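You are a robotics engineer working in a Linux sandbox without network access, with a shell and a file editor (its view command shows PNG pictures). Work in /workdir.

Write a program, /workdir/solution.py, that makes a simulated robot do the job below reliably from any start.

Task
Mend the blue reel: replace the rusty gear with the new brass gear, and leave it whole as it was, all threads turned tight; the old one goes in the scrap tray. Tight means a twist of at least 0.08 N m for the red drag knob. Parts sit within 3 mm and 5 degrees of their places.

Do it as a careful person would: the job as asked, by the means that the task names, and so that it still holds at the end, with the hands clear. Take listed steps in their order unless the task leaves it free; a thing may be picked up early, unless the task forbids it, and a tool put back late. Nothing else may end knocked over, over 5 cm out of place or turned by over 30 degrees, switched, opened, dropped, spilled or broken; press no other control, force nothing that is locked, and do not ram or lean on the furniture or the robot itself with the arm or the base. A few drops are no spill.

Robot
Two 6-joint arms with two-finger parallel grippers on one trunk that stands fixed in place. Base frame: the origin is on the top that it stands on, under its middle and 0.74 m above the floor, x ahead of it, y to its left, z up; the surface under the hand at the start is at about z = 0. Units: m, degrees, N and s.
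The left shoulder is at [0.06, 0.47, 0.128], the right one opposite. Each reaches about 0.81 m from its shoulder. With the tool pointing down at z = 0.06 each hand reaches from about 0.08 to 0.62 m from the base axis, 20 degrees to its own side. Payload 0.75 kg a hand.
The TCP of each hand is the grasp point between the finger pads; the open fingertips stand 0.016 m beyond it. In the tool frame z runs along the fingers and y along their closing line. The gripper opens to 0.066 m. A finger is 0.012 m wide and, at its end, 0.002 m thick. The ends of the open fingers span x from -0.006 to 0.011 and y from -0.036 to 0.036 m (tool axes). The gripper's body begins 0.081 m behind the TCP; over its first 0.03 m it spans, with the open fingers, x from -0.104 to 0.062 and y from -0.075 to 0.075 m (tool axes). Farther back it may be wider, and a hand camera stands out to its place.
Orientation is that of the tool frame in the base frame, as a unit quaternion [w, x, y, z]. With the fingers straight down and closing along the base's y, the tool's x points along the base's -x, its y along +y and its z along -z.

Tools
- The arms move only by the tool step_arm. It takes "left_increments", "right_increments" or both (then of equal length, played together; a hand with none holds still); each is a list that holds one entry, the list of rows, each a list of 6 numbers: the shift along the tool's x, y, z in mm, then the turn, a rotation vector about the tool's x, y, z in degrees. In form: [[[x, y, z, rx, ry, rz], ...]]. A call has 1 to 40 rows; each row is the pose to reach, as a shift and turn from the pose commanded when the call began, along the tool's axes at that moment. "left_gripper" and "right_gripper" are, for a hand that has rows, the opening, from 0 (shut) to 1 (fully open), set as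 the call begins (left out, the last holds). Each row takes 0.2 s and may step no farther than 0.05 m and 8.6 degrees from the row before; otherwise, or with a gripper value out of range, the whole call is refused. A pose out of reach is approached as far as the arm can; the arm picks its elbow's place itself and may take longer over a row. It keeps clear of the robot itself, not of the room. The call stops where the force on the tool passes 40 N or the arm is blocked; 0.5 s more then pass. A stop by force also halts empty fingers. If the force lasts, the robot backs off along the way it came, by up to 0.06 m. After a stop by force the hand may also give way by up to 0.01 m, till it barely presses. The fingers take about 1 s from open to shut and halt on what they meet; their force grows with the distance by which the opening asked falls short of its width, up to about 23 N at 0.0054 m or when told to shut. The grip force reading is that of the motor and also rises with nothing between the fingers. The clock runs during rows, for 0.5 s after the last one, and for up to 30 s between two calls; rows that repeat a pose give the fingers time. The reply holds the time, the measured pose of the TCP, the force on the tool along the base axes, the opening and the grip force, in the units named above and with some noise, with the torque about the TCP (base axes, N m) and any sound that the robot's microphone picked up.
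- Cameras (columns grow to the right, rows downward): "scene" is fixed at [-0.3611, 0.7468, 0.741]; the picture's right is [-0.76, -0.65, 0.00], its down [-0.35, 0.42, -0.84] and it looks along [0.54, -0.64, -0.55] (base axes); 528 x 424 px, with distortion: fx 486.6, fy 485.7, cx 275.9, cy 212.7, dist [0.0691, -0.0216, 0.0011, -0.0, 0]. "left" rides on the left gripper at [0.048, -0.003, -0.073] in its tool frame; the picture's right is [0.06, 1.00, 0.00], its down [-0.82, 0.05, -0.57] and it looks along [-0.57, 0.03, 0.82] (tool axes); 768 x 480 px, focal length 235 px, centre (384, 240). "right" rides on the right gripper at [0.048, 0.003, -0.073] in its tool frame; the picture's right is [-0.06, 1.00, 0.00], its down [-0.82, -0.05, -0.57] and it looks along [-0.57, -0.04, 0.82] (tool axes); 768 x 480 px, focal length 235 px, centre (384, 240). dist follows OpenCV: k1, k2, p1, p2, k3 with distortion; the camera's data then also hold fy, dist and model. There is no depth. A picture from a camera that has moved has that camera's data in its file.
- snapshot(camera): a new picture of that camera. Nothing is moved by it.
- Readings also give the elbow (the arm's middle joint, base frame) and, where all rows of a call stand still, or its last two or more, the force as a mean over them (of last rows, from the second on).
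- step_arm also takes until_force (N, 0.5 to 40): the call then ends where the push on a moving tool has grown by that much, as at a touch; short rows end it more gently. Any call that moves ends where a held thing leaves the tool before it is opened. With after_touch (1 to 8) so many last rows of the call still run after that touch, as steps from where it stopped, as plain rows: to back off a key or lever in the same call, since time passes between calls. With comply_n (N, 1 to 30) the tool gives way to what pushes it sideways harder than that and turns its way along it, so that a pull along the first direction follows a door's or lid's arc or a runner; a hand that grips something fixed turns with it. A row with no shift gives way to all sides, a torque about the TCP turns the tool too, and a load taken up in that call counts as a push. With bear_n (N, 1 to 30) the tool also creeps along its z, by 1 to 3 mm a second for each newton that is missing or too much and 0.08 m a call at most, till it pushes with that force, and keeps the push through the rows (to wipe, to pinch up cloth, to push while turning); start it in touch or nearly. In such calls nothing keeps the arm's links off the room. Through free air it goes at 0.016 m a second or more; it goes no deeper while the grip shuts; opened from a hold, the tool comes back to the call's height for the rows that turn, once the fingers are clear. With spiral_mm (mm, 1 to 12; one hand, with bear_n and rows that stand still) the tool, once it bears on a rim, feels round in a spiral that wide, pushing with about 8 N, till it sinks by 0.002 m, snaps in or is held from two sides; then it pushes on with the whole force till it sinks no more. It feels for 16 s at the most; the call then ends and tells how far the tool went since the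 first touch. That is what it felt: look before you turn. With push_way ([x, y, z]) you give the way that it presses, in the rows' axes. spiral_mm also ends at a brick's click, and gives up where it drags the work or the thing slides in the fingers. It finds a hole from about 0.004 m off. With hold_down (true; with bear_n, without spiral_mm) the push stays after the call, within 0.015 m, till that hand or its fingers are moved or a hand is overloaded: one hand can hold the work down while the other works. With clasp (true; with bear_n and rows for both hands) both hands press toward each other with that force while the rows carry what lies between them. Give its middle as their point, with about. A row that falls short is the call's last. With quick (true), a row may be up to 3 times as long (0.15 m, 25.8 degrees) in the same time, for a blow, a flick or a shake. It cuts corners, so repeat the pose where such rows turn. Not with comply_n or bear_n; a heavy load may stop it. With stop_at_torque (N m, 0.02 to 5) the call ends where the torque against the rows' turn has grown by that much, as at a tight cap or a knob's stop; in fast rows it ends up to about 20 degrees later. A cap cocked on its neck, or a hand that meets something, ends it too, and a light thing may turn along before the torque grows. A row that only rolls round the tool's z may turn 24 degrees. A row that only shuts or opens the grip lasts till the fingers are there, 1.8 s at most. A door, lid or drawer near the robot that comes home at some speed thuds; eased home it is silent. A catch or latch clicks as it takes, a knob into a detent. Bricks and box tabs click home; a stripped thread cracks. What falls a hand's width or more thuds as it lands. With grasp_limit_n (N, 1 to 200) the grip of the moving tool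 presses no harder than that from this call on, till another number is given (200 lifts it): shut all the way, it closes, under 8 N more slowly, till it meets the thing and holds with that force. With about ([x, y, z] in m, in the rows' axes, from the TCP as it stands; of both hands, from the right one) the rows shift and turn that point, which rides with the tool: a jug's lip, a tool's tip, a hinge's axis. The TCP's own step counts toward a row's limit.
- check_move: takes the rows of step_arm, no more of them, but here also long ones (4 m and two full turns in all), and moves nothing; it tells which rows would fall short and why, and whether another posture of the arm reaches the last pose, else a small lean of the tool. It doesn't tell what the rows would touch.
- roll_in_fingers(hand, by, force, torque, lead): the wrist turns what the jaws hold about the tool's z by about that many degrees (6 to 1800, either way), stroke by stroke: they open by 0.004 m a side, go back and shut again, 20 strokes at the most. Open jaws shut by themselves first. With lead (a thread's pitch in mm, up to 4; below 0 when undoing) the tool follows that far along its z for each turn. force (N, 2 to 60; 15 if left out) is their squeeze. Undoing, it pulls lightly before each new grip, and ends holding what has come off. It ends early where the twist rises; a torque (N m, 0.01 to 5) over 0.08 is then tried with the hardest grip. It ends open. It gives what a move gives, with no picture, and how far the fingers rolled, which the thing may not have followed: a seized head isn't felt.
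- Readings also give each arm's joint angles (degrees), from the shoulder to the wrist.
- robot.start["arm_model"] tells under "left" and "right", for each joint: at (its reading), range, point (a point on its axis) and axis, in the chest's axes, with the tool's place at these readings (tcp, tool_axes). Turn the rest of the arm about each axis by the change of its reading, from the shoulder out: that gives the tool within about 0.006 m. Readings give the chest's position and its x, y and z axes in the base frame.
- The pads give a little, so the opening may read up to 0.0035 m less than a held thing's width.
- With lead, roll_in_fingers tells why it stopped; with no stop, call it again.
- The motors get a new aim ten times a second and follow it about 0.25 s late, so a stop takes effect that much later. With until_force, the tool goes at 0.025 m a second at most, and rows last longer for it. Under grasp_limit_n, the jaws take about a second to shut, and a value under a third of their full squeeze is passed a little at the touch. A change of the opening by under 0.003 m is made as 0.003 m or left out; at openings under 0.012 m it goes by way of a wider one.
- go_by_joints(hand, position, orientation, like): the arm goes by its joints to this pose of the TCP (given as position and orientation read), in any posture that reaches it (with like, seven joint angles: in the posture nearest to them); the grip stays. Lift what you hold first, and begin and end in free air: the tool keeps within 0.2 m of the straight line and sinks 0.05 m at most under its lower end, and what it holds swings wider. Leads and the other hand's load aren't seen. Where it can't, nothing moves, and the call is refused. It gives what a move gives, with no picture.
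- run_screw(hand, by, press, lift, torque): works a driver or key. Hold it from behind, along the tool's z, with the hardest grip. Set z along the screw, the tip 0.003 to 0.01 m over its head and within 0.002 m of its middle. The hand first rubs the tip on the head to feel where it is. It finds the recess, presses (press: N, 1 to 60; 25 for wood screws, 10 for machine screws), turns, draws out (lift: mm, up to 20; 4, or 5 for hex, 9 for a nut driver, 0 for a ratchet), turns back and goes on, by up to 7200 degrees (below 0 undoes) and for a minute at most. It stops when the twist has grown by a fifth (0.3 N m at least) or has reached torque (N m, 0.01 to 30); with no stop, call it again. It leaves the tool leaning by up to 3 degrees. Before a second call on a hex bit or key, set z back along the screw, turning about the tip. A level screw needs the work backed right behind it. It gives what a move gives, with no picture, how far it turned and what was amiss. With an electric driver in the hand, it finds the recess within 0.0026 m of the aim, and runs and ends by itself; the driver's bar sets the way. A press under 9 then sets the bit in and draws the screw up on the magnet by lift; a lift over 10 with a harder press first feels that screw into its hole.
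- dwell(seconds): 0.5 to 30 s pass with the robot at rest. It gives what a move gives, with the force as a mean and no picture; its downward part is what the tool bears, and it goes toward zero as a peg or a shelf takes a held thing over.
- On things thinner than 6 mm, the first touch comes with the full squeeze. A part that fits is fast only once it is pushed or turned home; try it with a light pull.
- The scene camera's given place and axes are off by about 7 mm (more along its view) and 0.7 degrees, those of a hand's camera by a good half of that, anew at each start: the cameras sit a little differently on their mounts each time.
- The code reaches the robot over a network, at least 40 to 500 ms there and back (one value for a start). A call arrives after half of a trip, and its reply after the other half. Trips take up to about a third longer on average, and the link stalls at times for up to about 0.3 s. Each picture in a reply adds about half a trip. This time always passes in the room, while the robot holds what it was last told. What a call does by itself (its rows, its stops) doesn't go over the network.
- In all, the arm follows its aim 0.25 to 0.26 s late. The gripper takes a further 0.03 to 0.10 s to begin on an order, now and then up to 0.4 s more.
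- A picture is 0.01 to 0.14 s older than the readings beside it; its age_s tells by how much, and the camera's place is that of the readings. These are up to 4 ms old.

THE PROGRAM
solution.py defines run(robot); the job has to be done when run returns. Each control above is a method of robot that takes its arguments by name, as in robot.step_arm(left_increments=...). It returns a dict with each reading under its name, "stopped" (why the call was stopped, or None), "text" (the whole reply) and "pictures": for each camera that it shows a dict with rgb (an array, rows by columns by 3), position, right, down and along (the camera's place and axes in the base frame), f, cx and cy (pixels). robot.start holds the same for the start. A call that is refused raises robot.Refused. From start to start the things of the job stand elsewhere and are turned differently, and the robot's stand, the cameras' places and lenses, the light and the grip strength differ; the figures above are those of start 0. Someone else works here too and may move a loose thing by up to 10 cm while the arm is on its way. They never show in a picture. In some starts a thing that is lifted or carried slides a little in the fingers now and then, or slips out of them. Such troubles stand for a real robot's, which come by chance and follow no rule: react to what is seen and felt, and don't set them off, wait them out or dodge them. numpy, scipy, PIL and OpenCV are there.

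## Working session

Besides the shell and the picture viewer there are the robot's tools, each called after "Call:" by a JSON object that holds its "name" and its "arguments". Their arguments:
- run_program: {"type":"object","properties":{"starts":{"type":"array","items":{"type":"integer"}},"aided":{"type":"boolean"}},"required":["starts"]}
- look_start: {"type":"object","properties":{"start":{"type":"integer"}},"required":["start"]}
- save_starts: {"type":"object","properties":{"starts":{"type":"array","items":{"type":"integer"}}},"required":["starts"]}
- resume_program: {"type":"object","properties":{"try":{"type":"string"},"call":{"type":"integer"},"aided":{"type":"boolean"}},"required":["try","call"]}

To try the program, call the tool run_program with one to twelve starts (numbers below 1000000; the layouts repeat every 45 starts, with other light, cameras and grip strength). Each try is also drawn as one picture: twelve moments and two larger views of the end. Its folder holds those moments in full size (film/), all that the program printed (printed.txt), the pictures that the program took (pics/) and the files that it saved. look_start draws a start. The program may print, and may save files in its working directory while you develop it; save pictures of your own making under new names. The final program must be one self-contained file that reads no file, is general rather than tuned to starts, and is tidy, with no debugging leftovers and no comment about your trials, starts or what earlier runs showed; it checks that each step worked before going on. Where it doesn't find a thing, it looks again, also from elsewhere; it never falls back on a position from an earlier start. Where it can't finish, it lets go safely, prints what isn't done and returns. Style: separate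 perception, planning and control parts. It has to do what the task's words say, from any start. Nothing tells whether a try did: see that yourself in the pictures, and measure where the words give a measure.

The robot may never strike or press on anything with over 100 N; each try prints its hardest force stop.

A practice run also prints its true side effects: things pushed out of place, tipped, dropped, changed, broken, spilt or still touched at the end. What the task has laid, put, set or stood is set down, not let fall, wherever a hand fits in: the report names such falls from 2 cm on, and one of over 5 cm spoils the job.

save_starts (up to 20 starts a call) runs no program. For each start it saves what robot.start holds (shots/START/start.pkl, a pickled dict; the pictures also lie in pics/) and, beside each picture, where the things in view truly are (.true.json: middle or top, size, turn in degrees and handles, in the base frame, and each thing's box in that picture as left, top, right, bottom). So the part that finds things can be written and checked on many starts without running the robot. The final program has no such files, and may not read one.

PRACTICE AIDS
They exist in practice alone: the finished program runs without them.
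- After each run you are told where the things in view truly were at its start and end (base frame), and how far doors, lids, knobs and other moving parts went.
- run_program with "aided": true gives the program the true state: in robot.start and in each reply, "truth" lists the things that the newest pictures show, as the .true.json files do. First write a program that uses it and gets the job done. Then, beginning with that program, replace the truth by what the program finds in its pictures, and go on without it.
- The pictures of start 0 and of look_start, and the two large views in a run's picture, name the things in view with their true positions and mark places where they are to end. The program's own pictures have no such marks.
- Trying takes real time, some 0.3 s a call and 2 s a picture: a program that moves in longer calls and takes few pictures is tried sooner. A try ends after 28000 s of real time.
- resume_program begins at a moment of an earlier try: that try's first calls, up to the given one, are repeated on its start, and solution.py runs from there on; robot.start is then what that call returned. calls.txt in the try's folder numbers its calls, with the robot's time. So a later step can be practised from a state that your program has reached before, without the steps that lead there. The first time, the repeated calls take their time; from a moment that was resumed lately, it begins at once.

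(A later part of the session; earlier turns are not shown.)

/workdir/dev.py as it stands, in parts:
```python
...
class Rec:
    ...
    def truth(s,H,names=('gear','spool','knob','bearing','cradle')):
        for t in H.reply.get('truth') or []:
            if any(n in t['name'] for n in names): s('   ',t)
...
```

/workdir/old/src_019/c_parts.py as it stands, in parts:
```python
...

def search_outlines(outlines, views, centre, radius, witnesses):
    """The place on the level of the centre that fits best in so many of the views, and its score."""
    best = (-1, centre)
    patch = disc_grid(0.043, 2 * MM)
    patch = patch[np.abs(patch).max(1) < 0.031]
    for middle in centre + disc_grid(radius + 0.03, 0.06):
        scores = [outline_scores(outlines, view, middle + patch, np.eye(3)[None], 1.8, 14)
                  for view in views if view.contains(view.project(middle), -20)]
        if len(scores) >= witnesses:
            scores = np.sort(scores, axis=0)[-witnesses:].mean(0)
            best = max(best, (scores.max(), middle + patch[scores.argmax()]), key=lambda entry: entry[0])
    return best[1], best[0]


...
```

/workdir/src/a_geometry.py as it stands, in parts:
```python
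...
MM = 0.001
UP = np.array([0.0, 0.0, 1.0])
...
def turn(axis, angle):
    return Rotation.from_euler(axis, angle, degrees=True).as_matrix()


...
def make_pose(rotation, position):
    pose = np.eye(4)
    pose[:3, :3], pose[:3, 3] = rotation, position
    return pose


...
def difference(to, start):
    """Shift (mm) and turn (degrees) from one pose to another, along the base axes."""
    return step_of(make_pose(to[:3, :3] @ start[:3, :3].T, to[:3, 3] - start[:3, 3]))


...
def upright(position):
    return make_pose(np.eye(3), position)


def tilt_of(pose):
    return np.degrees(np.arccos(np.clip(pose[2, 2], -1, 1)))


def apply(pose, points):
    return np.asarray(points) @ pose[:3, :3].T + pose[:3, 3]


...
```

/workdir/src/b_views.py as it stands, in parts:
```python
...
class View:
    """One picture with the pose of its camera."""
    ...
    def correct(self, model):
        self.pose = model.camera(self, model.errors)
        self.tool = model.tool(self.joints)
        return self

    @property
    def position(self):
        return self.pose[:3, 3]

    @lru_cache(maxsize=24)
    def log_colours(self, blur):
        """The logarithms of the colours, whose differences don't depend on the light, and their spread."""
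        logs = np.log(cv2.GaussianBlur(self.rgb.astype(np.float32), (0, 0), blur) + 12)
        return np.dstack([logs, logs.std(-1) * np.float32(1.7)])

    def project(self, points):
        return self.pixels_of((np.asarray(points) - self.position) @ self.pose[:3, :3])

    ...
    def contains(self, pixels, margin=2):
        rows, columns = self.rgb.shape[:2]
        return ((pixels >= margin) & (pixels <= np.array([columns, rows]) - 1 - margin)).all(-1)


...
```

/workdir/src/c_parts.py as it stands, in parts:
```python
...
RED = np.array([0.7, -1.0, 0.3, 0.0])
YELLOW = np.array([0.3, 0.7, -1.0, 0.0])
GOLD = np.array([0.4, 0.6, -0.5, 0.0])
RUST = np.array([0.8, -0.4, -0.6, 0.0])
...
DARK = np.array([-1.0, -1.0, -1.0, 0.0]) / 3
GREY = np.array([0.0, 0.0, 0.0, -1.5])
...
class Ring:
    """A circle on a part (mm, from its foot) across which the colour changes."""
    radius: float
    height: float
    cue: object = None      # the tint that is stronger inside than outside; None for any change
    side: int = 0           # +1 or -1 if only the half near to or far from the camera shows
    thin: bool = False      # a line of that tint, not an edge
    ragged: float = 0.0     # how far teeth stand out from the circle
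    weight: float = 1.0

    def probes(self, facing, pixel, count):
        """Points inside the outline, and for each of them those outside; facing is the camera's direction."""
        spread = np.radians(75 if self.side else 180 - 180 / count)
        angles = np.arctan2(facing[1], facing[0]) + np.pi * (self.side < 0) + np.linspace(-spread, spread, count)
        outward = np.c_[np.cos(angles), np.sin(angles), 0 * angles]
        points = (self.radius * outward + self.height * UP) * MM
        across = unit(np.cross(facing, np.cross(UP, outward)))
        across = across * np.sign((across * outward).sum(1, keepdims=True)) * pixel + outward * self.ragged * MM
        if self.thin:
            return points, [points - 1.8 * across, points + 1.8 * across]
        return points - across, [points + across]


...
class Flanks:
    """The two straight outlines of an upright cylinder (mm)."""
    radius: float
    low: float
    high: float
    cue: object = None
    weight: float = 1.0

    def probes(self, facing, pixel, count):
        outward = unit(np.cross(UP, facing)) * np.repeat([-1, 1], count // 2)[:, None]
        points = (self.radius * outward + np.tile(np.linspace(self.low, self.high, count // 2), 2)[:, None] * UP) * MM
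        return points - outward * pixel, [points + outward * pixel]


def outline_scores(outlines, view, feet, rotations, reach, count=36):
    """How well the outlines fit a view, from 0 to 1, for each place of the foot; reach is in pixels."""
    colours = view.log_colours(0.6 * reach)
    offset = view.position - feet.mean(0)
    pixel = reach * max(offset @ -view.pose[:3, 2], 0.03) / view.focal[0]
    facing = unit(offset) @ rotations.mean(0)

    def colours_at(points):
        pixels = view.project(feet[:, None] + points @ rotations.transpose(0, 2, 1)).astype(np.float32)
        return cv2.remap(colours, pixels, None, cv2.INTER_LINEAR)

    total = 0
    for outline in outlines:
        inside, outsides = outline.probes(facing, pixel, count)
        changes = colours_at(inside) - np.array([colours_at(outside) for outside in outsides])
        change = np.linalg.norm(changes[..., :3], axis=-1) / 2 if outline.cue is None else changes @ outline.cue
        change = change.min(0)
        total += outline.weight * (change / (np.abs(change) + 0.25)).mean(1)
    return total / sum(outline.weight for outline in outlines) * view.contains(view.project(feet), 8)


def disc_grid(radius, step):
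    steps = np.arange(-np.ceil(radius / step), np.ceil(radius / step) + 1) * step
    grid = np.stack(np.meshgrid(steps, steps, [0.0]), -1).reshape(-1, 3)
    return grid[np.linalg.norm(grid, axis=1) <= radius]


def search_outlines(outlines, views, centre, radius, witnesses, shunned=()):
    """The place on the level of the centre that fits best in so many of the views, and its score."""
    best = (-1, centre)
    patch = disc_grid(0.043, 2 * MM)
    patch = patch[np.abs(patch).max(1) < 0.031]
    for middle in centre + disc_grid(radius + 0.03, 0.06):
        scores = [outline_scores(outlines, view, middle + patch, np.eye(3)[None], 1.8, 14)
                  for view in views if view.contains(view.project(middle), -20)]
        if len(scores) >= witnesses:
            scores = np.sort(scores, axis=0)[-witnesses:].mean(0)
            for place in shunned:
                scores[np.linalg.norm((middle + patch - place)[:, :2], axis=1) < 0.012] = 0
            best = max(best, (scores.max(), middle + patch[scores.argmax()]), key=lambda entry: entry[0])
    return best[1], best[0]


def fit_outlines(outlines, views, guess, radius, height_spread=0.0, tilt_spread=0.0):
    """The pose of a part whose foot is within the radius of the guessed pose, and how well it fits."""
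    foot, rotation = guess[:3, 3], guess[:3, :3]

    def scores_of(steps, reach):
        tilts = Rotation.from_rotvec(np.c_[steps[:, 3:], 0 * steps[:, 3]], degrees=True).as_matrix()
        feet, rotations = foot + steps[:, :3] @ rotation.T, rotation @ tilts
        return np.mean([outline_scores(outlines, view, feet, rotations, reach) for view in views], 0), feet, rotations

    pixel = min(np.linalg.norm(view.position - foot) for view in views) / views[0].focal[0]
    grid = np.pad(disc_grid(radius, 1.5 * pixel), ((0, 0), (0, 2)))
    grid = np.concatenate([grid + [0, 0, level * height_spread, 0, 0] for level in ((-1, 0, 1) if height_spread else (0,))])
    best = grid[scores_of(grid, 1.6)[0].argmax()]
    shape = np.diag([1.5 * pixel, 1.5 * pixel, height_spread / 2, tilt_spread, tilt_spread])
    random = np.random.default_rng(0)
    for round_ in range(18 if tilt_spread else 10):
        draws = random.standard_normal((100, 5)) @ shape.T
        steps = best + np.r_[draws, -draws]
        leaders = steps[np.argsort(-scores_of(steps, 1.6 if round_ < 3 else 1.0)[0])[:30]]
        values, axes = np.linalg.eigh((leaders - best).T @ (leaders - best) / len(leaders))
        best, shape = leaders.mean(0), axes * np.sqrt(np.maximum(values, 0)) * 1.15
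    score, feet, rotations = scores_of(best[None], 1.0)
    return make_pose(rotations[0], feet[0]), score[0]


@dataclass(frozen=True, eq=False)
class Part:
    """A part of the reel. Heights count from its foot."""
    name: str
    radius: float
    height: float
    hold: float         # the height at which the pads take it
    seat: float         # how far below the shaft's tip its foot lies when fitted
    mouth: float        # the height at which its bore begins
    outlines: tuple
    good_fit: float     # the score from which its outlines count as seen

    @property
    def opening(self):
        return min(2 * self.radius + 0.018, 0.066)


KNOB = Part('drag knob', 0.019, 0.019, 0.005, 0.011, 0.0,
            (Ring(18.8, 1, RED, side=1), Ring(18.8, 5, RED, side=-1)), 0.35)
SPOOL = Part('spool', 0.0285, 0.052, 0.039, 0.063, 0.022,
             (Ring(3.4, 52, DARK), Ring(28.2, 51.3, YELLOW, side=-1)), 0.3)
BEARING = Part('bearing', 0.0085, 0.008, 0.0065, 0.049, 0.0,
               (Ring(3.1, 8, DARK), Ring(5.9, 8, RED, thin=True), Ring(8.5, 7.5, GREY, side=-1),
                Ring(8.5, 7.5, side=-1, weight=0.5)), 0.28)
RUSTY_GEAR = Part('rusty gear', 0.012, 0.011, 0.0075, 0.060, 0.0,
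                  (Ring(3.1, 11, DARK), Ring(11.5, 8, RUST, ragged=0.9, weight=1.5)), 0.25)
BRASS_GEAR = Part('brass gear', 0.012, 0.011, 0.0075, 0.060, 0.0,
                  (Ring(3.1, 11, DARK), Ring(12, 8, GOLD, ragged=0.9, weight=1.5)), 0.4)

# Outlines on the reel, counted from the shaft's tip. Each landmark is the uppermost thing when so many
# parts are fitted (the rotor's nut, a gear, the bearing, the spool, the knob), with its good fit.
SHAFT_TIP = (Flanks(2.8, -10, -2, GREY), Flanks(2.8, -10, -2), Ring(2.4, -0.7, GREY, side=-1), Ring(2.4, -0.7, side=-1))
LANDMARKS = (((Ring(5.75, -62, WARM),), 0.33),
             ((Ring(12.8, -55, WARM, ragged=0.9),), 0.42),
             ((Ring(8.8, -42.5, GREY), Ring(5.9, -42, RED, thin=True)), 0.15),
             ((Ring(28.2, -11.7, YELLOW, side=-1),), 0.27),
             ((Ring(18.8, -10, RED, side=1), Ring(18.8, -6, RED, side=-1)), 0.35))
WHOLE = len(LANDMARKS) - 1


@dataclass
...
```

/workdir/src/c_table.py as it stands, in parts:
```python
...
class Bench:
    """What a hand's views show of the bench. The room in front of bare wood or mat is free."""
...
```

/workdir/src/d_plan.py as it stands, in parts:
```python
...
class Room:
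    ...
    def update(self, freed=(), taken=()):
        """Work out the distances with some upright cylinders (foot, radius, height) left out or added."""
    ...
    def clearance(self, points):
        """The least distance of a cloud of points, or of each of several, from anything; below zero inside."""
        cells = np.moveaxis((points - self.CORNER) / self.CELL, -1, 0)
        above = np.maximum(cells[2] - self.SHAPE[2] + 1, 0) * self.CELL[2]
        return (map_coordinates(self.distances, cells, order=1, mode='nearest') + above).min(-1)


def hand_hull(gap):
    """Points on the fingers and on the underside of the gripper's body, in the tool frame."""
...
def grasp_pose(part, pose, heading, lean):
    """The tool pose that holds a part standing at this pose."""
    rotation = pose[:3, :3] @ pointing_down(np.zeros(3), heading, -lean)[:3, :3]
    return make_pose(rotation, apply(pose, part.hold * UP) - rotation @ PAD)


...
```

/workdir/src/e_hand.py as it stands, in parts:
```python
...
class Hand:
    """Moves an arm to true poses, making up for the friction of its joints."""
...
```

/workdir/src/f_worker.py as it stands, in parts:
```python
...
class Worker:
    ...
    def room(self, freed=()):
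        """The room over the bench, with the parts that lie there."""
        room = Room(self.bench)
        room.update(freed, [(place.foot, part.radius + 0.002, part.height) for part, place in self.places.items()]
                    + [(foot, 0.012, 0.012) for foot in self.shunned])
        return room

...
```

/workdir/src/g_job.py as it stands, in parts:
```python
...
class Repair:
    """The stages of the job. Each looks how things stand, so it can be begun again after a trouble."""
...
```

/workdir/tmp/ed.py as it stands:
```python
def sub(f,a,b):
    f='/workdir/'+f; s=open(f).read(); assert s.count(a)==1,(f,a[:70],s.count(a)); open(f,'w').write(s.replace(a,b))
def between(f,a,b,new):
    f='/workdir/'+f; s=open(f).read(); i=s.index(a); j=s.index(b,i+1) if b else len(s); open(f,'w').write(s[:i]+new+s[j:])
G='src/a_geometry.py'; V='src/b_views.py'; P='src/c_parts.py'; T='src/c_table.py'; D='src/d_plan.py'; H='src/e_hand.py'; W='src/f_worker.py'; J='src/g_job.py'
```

```bash
cd /workdir && cp -r src old/src_026pre && cat > tmp/e1.py <<'E'
exec(open('/workdir/tmp/ed.py').read())
sub(V,"@lru_cache(maxsize=24)","@lru_cache(maxsize=8)")
# ---- outlines for any pose
sub(P,"""    side: int = 0           # +1 or -1 if only the half near to or far from the camera shows
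""","""    side: int = 0           # +1 or -1 if, from above, only the half near to or far from the camera shows
    face: int = 0           # +1 or -1 if it shows only from above or from below
""")
sub(P,"""        angles = np.arctan2(facing[1], facing[0]) + np.pi * (self.side < 0) + np.linspace(-spread, spread, count)
""","""        far = self.side * facing[2] < 0
        angles = np.arctan2(facing[1], facing[0]) + np.pi * far + np.linspace(-spread, spread, count)
""")
sub(P,'''    """The two straight outlines of an upright cylinder (mm)."""
    radius: float
    low: float
    high: float
    cue: object = None
    weight: float = 1.0
''','''    """The two straight outlines of a cylinder (mm)."""
    radius: float
    low: float
    high: float
    cue: object = None
    weight: float = 1.0
    face = 0
''')
sub(P,"""    total = 0
    for outline in outlines:
""","""    total, outlines = 0, [outline for outline in outlines if not outline.face or outline.face * facing[2] > 0.3]
    for outline in outlines:
""")
between(P,"def search_outlines","def fit_outlines",'''def search_outlines(outlines, views, centre, radius, witnesses):
    """The place on the level of the centre that fits best in so many of the views, and its score."""
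    patch = disc_grid(0.043, 2 * MM)
    feet = (centre + disc_grid(radius + 0.03, 0.06))[:, None] + patch[np.abs(patch).max(1) < 0.031]
    scores = np.zeros((len(views),) + feet.shape[:2])
    for view, view_scores in zip(views, scores):
        for index in np.nonzero(view.contains(view.project(feet.mean(1)), -20))[0]:
            view_scores[index] = outline_scores(outlines, view, feet[index], np.eye(3)[None], 1.8, 14)
    scores = np.sort(scores, axis=0)[-witnesses:].mean(0)
    return feet.reshape(-1, 3)[scores.argmax()], scores.max()


''')
between(P,"@dataclass(frozen=True, eq=False)","# Outlines on the reel",'''@dataclass(frozen=True, eq=False)
class Part:
    """A part of the reel. Heights count from its foot."""
    name: str
    radius: float
    height: float
    hold: float         # the height at which the pads take it when it stands
    waist: float        # and when it has fallen over
    seat: float         # how far below the shaft's tip its foot lies when fitted
    mouth: float        # the height at which its bore begins
    outlines: tuple     # those that show when it stands
    good_fit: float     # the score from which they count as seen
    all_round: tuple    # the outlines that show from any side
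    reversible: bool = False

    @property
    def opening(self):
        return min(2 * self.radius + 0.018, 0.066)

    def middle(self, pose):
        return apply(pose, self.height / 2 * UP)

    def extent(self, pose):
        """How far it reaches below and above its middle."""
        tilt = np.radians(tilt_of(pose))
        return self.height / 2 * abs(np.cos(tilt)) + self.radius * np.sin(tilt)

    def lying(self, middle, rotation):
        return make_pose(rotation, middle - rotation[:, 2] * self.height / 2)


def drum(radius, low, high, cue, ragged=0.0):
    """The outlines of a cylinder against what lies behind it."""
    return (Ring(radius, high, cue, side=-1, ragged=ragged), Ring(radius, low, cue, side=1, ragged=ragged),
            Flanks(radius + ragged / 2, low, high, cue, weight=min((high - low) / radius, 1)))


def gear(name, radius, cue, good_fit, reversible):
    return Part(name, 0.012, 0.011, 0.0075, 0.004, 0.060, 0.0,
                (Ring(3.1, 11, DARK), Ring(radius, 8, cue, ragged=0.9, weight=1.5)), good_fit,
                drum(radius, 0, 8, cue, 0.9) + (Ring(3.1, 11, DARK, face=1), Ring(3.1, 0, DARK, face=-1)), reversible)


KNOB = Part('drag knob', 0.019, 0.019, 0.005, 0.0025, 0.011, 0.0,
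            (Ring(18.8, 1, RED, side=1), Ring(18.8, 5, RED, side=-1)), 0.35,
            drum(18.8, 0.5, 5, RED) + (Ring(3.1, 0, DARK, face=-1, weight=0.5),))
SPOOL = Part('spool', 0.0285, 0.052, 0.039, 0.011, 0.063, 0.022,
             (Ring(3.4, 52, DARK), Ring(28.2, 51.3, YELLOW, side=-1)), 0.3,
             (Ring(28.3, 0, YELLOW, side=1), Ring(28.2, 50, YELLOW, side=-1), Flanks(28.3, 1, 19, YELLOW),
              Ring(3.4, 52, DARK, face=1)))
BEARING = Part('bearing', 0.0085, 0.008, 0.0065, 0.004, 0.049, 0.0,
               (Ring(3.1, 8, DARK), Ring(5.9, 8, RED, thin=True), Ring(8.5, 7.5, GREY, side=-1),
                Ring(8.5, 7.5, side=-1, weight=0.5)), 0.28,
               drum(8.5, 0.3, 7.7, GREY) + (Ring(3.1, 8, DARK, face=1), Ring(5.9, 8, RED, face=1, thin=True),
                                            Ring(3.1, 0, DARK, face=-1), Ring(5.9, 0, RED, face=-1, thin=True)), True)
RUSTY_GEAR = gear('rusty gear', 11.5, RUST, 0.25, True)
BRASS_GEAR = gear('brass gear', 12, GOLD, 0.4, False)


def axis_rotations(count):
    """Rotations that turn an upright axis into directions spread evenly over the sphere."""
    steps = np.arange(count)
    angles = np.c_[137.5 * steps, np.degrees(np.arccos(np.linspace(1, -1, count)))]
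    return Rotation.from_euler('ZY', angles, degrees=True).as_matrix()


def fit_any_pose(part, views, centre):
    """The pose of a part that lies in any way with its middle near the centre, and how well it fits."""
    reach = 2.0 + 60 * part.radius
    step = 0.9 * reach * np.linalg.norm(views[0].position - centre) / views[0].focal[0]
    middles = np.concatenate([centre + disc_grid(0.011 + part.radius / 2, step) + level * UP
                              for level in np.array([-2, -1, 0, 1, 2]) * (0.002 + part.height / 8)])
    rotations = axis_rotations(120)
    scores = sum(np.array([outline_scores(part.all_round, view, middles - rotation[:, 2] * part.height / 2,
                                          rotation[None], reach, 12) for rotation in rotations]) for view in views)
    guesses = []
    for index in np.argsort(-scores.max(1)):
        if len(guesses) < 6 and all(rotations[index, :, 2] @ guess[:3, 2] < 0.8 for guess in guesses):
            guesses.append(part.lying(middles[scores[index].argmax()], rotations[index]))
    pose, score = max((fit_outlines(part.all_round, views, guess, step, step, 8) for guess in guesses),
                      key=lambda fit: fit[1])
    if part.reversible and tilt_of(pose) > 90:
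        pose = part.lying(part.middle(pose), pose[:3, :3] @ turn('x', 180))
    return pose, score


''')
E
python3 tmp/e1.py
cat > tracer.py <<'E'
# development wrapper: logs what the program does, keeps checkpoints, resumes from them
import pickle,time,traceback,functools,glob,os,json,shutil,resource
for f in sorted(glob.glob('/workdir/src/[a-y]_*.py')): exec(compile(open(f).read(),f,'exec'))
exec(open('/workdir/ckpt.py').read())
np.set_printoptions(precision=4,suppress=True,linewidth=220)
class T: f=None; nviews=0; stack=[]; clock=0; calls=0; fits=[]; extra={}; job=None; stage=None; truth={}; hook=None
def L(*a): print(f'{T.clock:5.0f}',' '*len(T.stack),*a,file=T.f,flush=True)
def short(x):
    if isinstance(x,Part): return x.name
    if isinstance(x,np.ndarray) and x.shape==(4,4): return f'{(x[:3,3]*1e3).round(1)} t{tilt_of(x):.1f}'
    if isinstance(x,np.ndarray) and x.shape==(3,): return str((x*1e3).round(1))
    if isinstance(x,(float,np.floating)): return '%.4g'%x
    if isinstance(x,tuple) and 0<len(x)<4 and not isinstance(x[0],(Ring,Flanks)): return '('+', '.join(map(short,x))+')'
    if isinstance(x,(bool,int,np.integer,np.bool_,str)) or x is None: return str(x)
    if type(x).__name__=='Tray': return f'tray {short(x.middle)} {x.angle}'
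    return '.'
def checkpoint():
    if T.job is not None: save_state(f'ck/{T.calls}.pkl',dict(job=T.job,stage=T.stage,nviews=T.nviews))
def wrap(owner,name,after=None,head=True):
    if not (hasattr(owner,name) if owner else name in globals()): return
    fn=getattr(owner,name) if owner else globals()[name]
    @functools.wraps(fn)
    def g(*a,**k):
        if head and not T.stack: checkpoint()
        if head: L('>',name,*[s for s in map(short,a) if s!='.'],f'#{T.calls}' if not T.stack else '')
        T.stack.append(name+(':'+a[1].name if len(a)>1 and isinstance(a[1],Part) else ''))
        try: r=fn(*a,**k)
        except Trouble as e:
            T.stack.pop()
            if not getattr(e,'told',0): L('!!',name,e); e.told=1
            raise
        except BaseException: T.stack.pop(); raise
        T.stack.pop()
        if after: L('<',name,after(r,*a))
        return r
    setattr(owner,name,g) if owner else globals().__setitem__(name,g)
_note=Hand.note
def note(s,r):
    _note(s,r); T.clock=r.get('clock',T.clock)
    if r.get('stopped'): L('STOP',r['stopped'],short(s.position),'gap',s.gap)
    snd=[l for l in r.get('text','').split('\n') if any(w in l.lower() for w in ('sound','heard','thud','click','crack','short','clear of'))]
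    if snd and T.clock: L('SOUND',[x[:120] for x in snd])
Hand.note=note
def look(s):
    r=s.robot.snapshot(camera=s.side); v=View(r['pictures'][s.side],s.joints).correct(s.model); v.id=T.nviews; T.nviews+=1
    v.tag=s.side+' '+'/'.join(T.stack); v.gap=s.gap; v.clock=T.clock; v.truth=r.get('truth'); save_view(v)
    for t in v.truth or []:
        if any(n in t['name'] for n in ('gear','spool','knob','tray','blue reel')) and 'bulk' not in t['name']:
            x=np.r_[np.array(t['centre'])*1e3,t['tilt']]; T.truth[t['name']]=t
            if np.abs(x-T.extra.get(t['name'],x+9)).max()>3: L('TRUE',t['name'],x); T.extra[t['name']]=x
    return v
Hand.look=look
_binit=Bench.__init__
def binit(s,views,points): _binit(s,views,points); s.made_from=([v.id for v in views],points)
Bench.__init__=binit
def err(r,s,*p): return f'{short(s.position)} err {difference(s.pose,[x for x in p if isinstance(x,np.ndarray) and x.shape==(4,4)][-1])[:3].round(1)} gap {s.gap}'
for m in ('move','travel'): wrap(Hand,m,err,False)
wrap(Hand,'anchor',lambda r,s:s.aim_known,False)
wrap(Hand,'set_gap',lambda r,s,*a:f'{s.gap} {short(s.position)}',False)
wrap(Hand,'roll_by',lambda r,s,*a:f'{r} j7 {s.joints[5]:.0f} twist {s.twist:.3f} gap {s.gap} {short(s.position)}',False)
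wrap(Hand,'dip',lambda r,s,c,t:f'stays {(r-t[2])*1e3:.1f} off {((apply(s.pose,c)-t)*1e3).round(1)[:2]}',False)
wrap(Hand,'line_up',lambda r,s,*a:'',False)
def fitlog(r,o,v,*a): T.fits.append(('/'.join(T.stack),[x.id for x in v],a,r)); return f'views {[x.id for x in v]} from {short(a[0])} -> {short(r)}'
_fit=fit_outlines
wrap(None,'fit_outlines',fitlog,False); _wfit=fit_outlines
def fit_outlines(*a,**k): return (_fit if T.stack and T.stack[-1].startswith('fit_any_pose') else _wfit)(*a,**k)
wrap(None,'search_outlines',fitlog,False)
wrap(None,'fit_any_pose',lambda r,p,v,c:fitlog(r,p,v,c)+f' middle {short(p.middle(r[0]))}',False)
wrap(None,'calibrate',lambda r,m,v:f'{len(r)} {m.errors.round(1)}',False)
wrap(None,'choose_grasp',lambda r,h,room,part,pose,*a:'none' if r is None else f'{short(r)} pitch {pitch_of(pose,r[0]):.0f} room {1e3*room.clearance(apply(grasp_pose(part,pose,*r),hand_hull(part.opening))):.0f}',False)
wrap(None,'choose_place',lambda r,h,room,b,part,leans:'none' if r is None else f'{short(r)} leans {leans} room {1e3*room.clearance(apply(grasp_pose(part,upright(r[0]),r[1],max(leans)),hand_hull(part.opening))):.0f}',False)
wrap(None,'read_reel',lambda r,*a:r and f'count {r.count} tip {short(r.tip)} axis {short(r.axis)} lift {r.lift*1e3:.1f}',False)
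wrap(Bench,'find_tray',lambda r,*a:short(r),False)
wrap(Bench,'new_things',lambda r,s,v,*a:f'views {[x.id for x in v]} '+' '.join(short(x) for x in r),False)
for m,f in list(vars(Worker).items()):
    if callable(f) and m not in ('__init__','look_from','room','check_grip','holding','holds','let_go','view_reel','look_round','take_knob','likely_places','known_things'):
        wrap(Worker,m,(lambda r,s,*a:f'held {short(s.held)} lean {s.held_lean:.0f}') if m in ('grip','see_held') else None)
class Counted:
    def __init__(s,r): s.r=r; s.start=r.start; s.Refused=r.Refused
    def __getattr__(s,n):
        def g(**k):
            if T.hook: T.hook(s,n,k)
            T.calls+=1; return getattr(s.r,n)(**k)
        return g
_run=run; _init=Repair.__init__; _persist=Repair.persist
def init(s,r):
    if T.job is None: _init(s,r)
    else: s.__dict__.update(T.job.__dict__)
    T.job=s
def persist(s,stage):
    if T.extra.get('skip') and stage.__name__!=T.stage: return True
    T.extra['skip']=False; T.stage=stage.__name__; L('=====',T.stage); return _persist(s,stage)
Repair.__init__=init; Repair.persist=persist
def run(robot):
    T.f=open('log.txt','w'); T.nviews=0; T.fits=[]; T.stack=[]; T.extra={}; T.job=None; T.calls=0; T.hook=None; t0=time.time()
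    robot=Counted(robot); os.makedirs('ck',exist_ok=True); os.makedirs('views',exist_ok=True)
    pickle.dump({k:x for k,x in robot.start.items() if k!='pictures'},open('start.pkl','wb'))
    try:
        script=None
        if 'arm_model' not in robot.start or robot.start.get('clock',1)>0:
            how=json.load(open('/workdir/resume.json')); src='/workdir/runs/'+how['try']; script=how.get('script')
            st=load_state(src,how['call'],robot,copy=True); T.job,T.stage,T.nviews=st['job'],st['stage'],st['nviews']; T.calls=how['call']
            shutil.copy(src+'/start.pkl','start.pkl'); T.extra['skip']=True
        elif os.path.exists('/workdir/sabotage.py'): exec(open('/workdir/sabotage.py').read(),globals(),dict(robot=robot))
        if script: globals().update(robot=robot,job=T.job); exec(open('/workdir/'+script).read(),globals())
        else: _run(robot)
    except BaseException: L(traceback.format_exc()); print('FAILED',T.clock,traceback.format_exc().splitlines()[-1])
    T.stack=[]; checkpoint()
    L('done real',round(time.time()-t0),'cpu',round(time.process_time()),'views',T.nviews,'calls',T.calls,'MB',resource.getrusage(0).ru_maxrss//1024)
    pickle.dump(T.fits,open('fits.pkl','wb'))
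E
cat > ckpt.py <<'E'
# development: saving and loading of views and program state
import pickle,shutil,os
def save_view(v): pickle.dump(dict(v.__dict__),open(f'views/{v.id}.pkl','wb'))
def load_view(run,i):
    v=View.__new__(View); v.__dict__.update(pickle.load(open(f'{run}/views/{i}.pkl','rb'))); return v
def save_state(path,state):
    class Pk(pickle.Pickler):
        def persistent_id(s,o):
            if isinstance(o,type) and globals().get(o.__name__) is o and o.__name__ in ('Repair','Worker','Hand','Chain','ArmModel','Place','Reel','Tray'): return ('name',o.__name__)
            if isinstance(o,Part): return ('name',[k for k,x in globals().items() if x is o and k.isupper()][0])
            if type(o).__name__=='Counted': return ('robot',)
            if isinstance(o,Bench): return ('bench',o.made_from,[(v.pose,v.tool) for v in o.views])
            if type(o).__name__=='Room': return ('none',)
            if isinstance(o,dict) and 'pictures' in o: return ('value',{k:x for k,x in o.items() if k not in('pictures','truth')})
    Pk(open(path,'wb')).dump(state)
def load_state(run,call,robot=None,copy=False):
    class Un(pickle.Unpickler):
        def persistent_load(s,p):
            if p[0]=='name': return globals()[p[1]]
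            if p[0]=='robot': return robot
            if p[0]=='value': return p[1]
            if p[0]=='bench':
                views=[load_view(run,i) for i in p[1][0]]
                for v,(pose,tool) in zip(views,p[2]):
                    v.pose,v.tool=pose,tool
                    if copy: save_view(v)
                b=Bench(views,p[1][1]); b.made_from=p[1]; return b
    return Un(open(f'{run}/ck/{call}.pkl','rb')).load()
E
echo "exec(open('/workdir/ckpt.py').read())" >> dev.py
python3 - <<'E'
import glob,json,pickle
exec(open('/workdir/dev.py').read())
th=pickle.load(open('/workdir/tmp/truths.pkl','rb'))
print(th[2]['scrap tray']); print([ (k,[round(x,3) for x in t.get('size',[])]) for k,t in th[2].items()])
print([p[14:] for p in sorted(glob.glob('/workdir/runs/*/views.pkl')) if int(p[14:17])>=17])
E
```

```text
{'name': 'scrap tray', 'centre': [0.146, -0.258, 0.011], 'size': [0.12, 0.1, 0.022], 'yaw': -72.0, 'tilt': 0, 'foot_top_z': [0.0, 0.022]}
[('brass gear', [0.024, 0.024, 0.011]), ('gold spool', [0.057, 0.057, 0.052]), ('red drag knob', [0.038, 0.038, 0.019]), ('surf scrap', [0.114, 0.094]), ('leaflet', [0.42, 0.193, 0.265]), ('blue reel', [0.133, 0.151, 0.158]), ('scrap tray', [0.12, 0.1, 0.022]), ('reel cradle', [0.15, 0.13, 0.04])]
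['017_start1/views.pkl', '017_start10/views.pkl', '017_start13/views.pkl', '017_start15/views.pkl', '017_start18/views.pkl', '017_start25/views.pkl', '017_start3/views.pkl', '017_start36/views.pkl', '017_start40/views.pkl', '017_start43/views.pkl', '017_start44/views.pkl', '017_start5/views.pkl', '018_start0/views.pkl', '018_start13/views.pkl', '018_start44/views.pkl', '018_start5/views.pkl', '019_start0/views.pkl', '019_start13/views.pkl', '019_start44/views.pkl', '019_start5/views.pkl', '021_start45/views.pkl', '021_start55/views.pkl', '021_start58/views.pkl', '021_start89/views.pkl', '022_start49/views.pkl', '022_start55/views.pkl', '022_start58/views.pkl', '025_start46/views.pkl', '025_start47/views.pkl', '025_start48/views.pkl', '025_start50/views.pkl', '025_start51/views.pkl', '025_start53/views.pkl', '025_start54/views.pkl', '025_start59/views.pkl', '025_start89/views.pkl']
```

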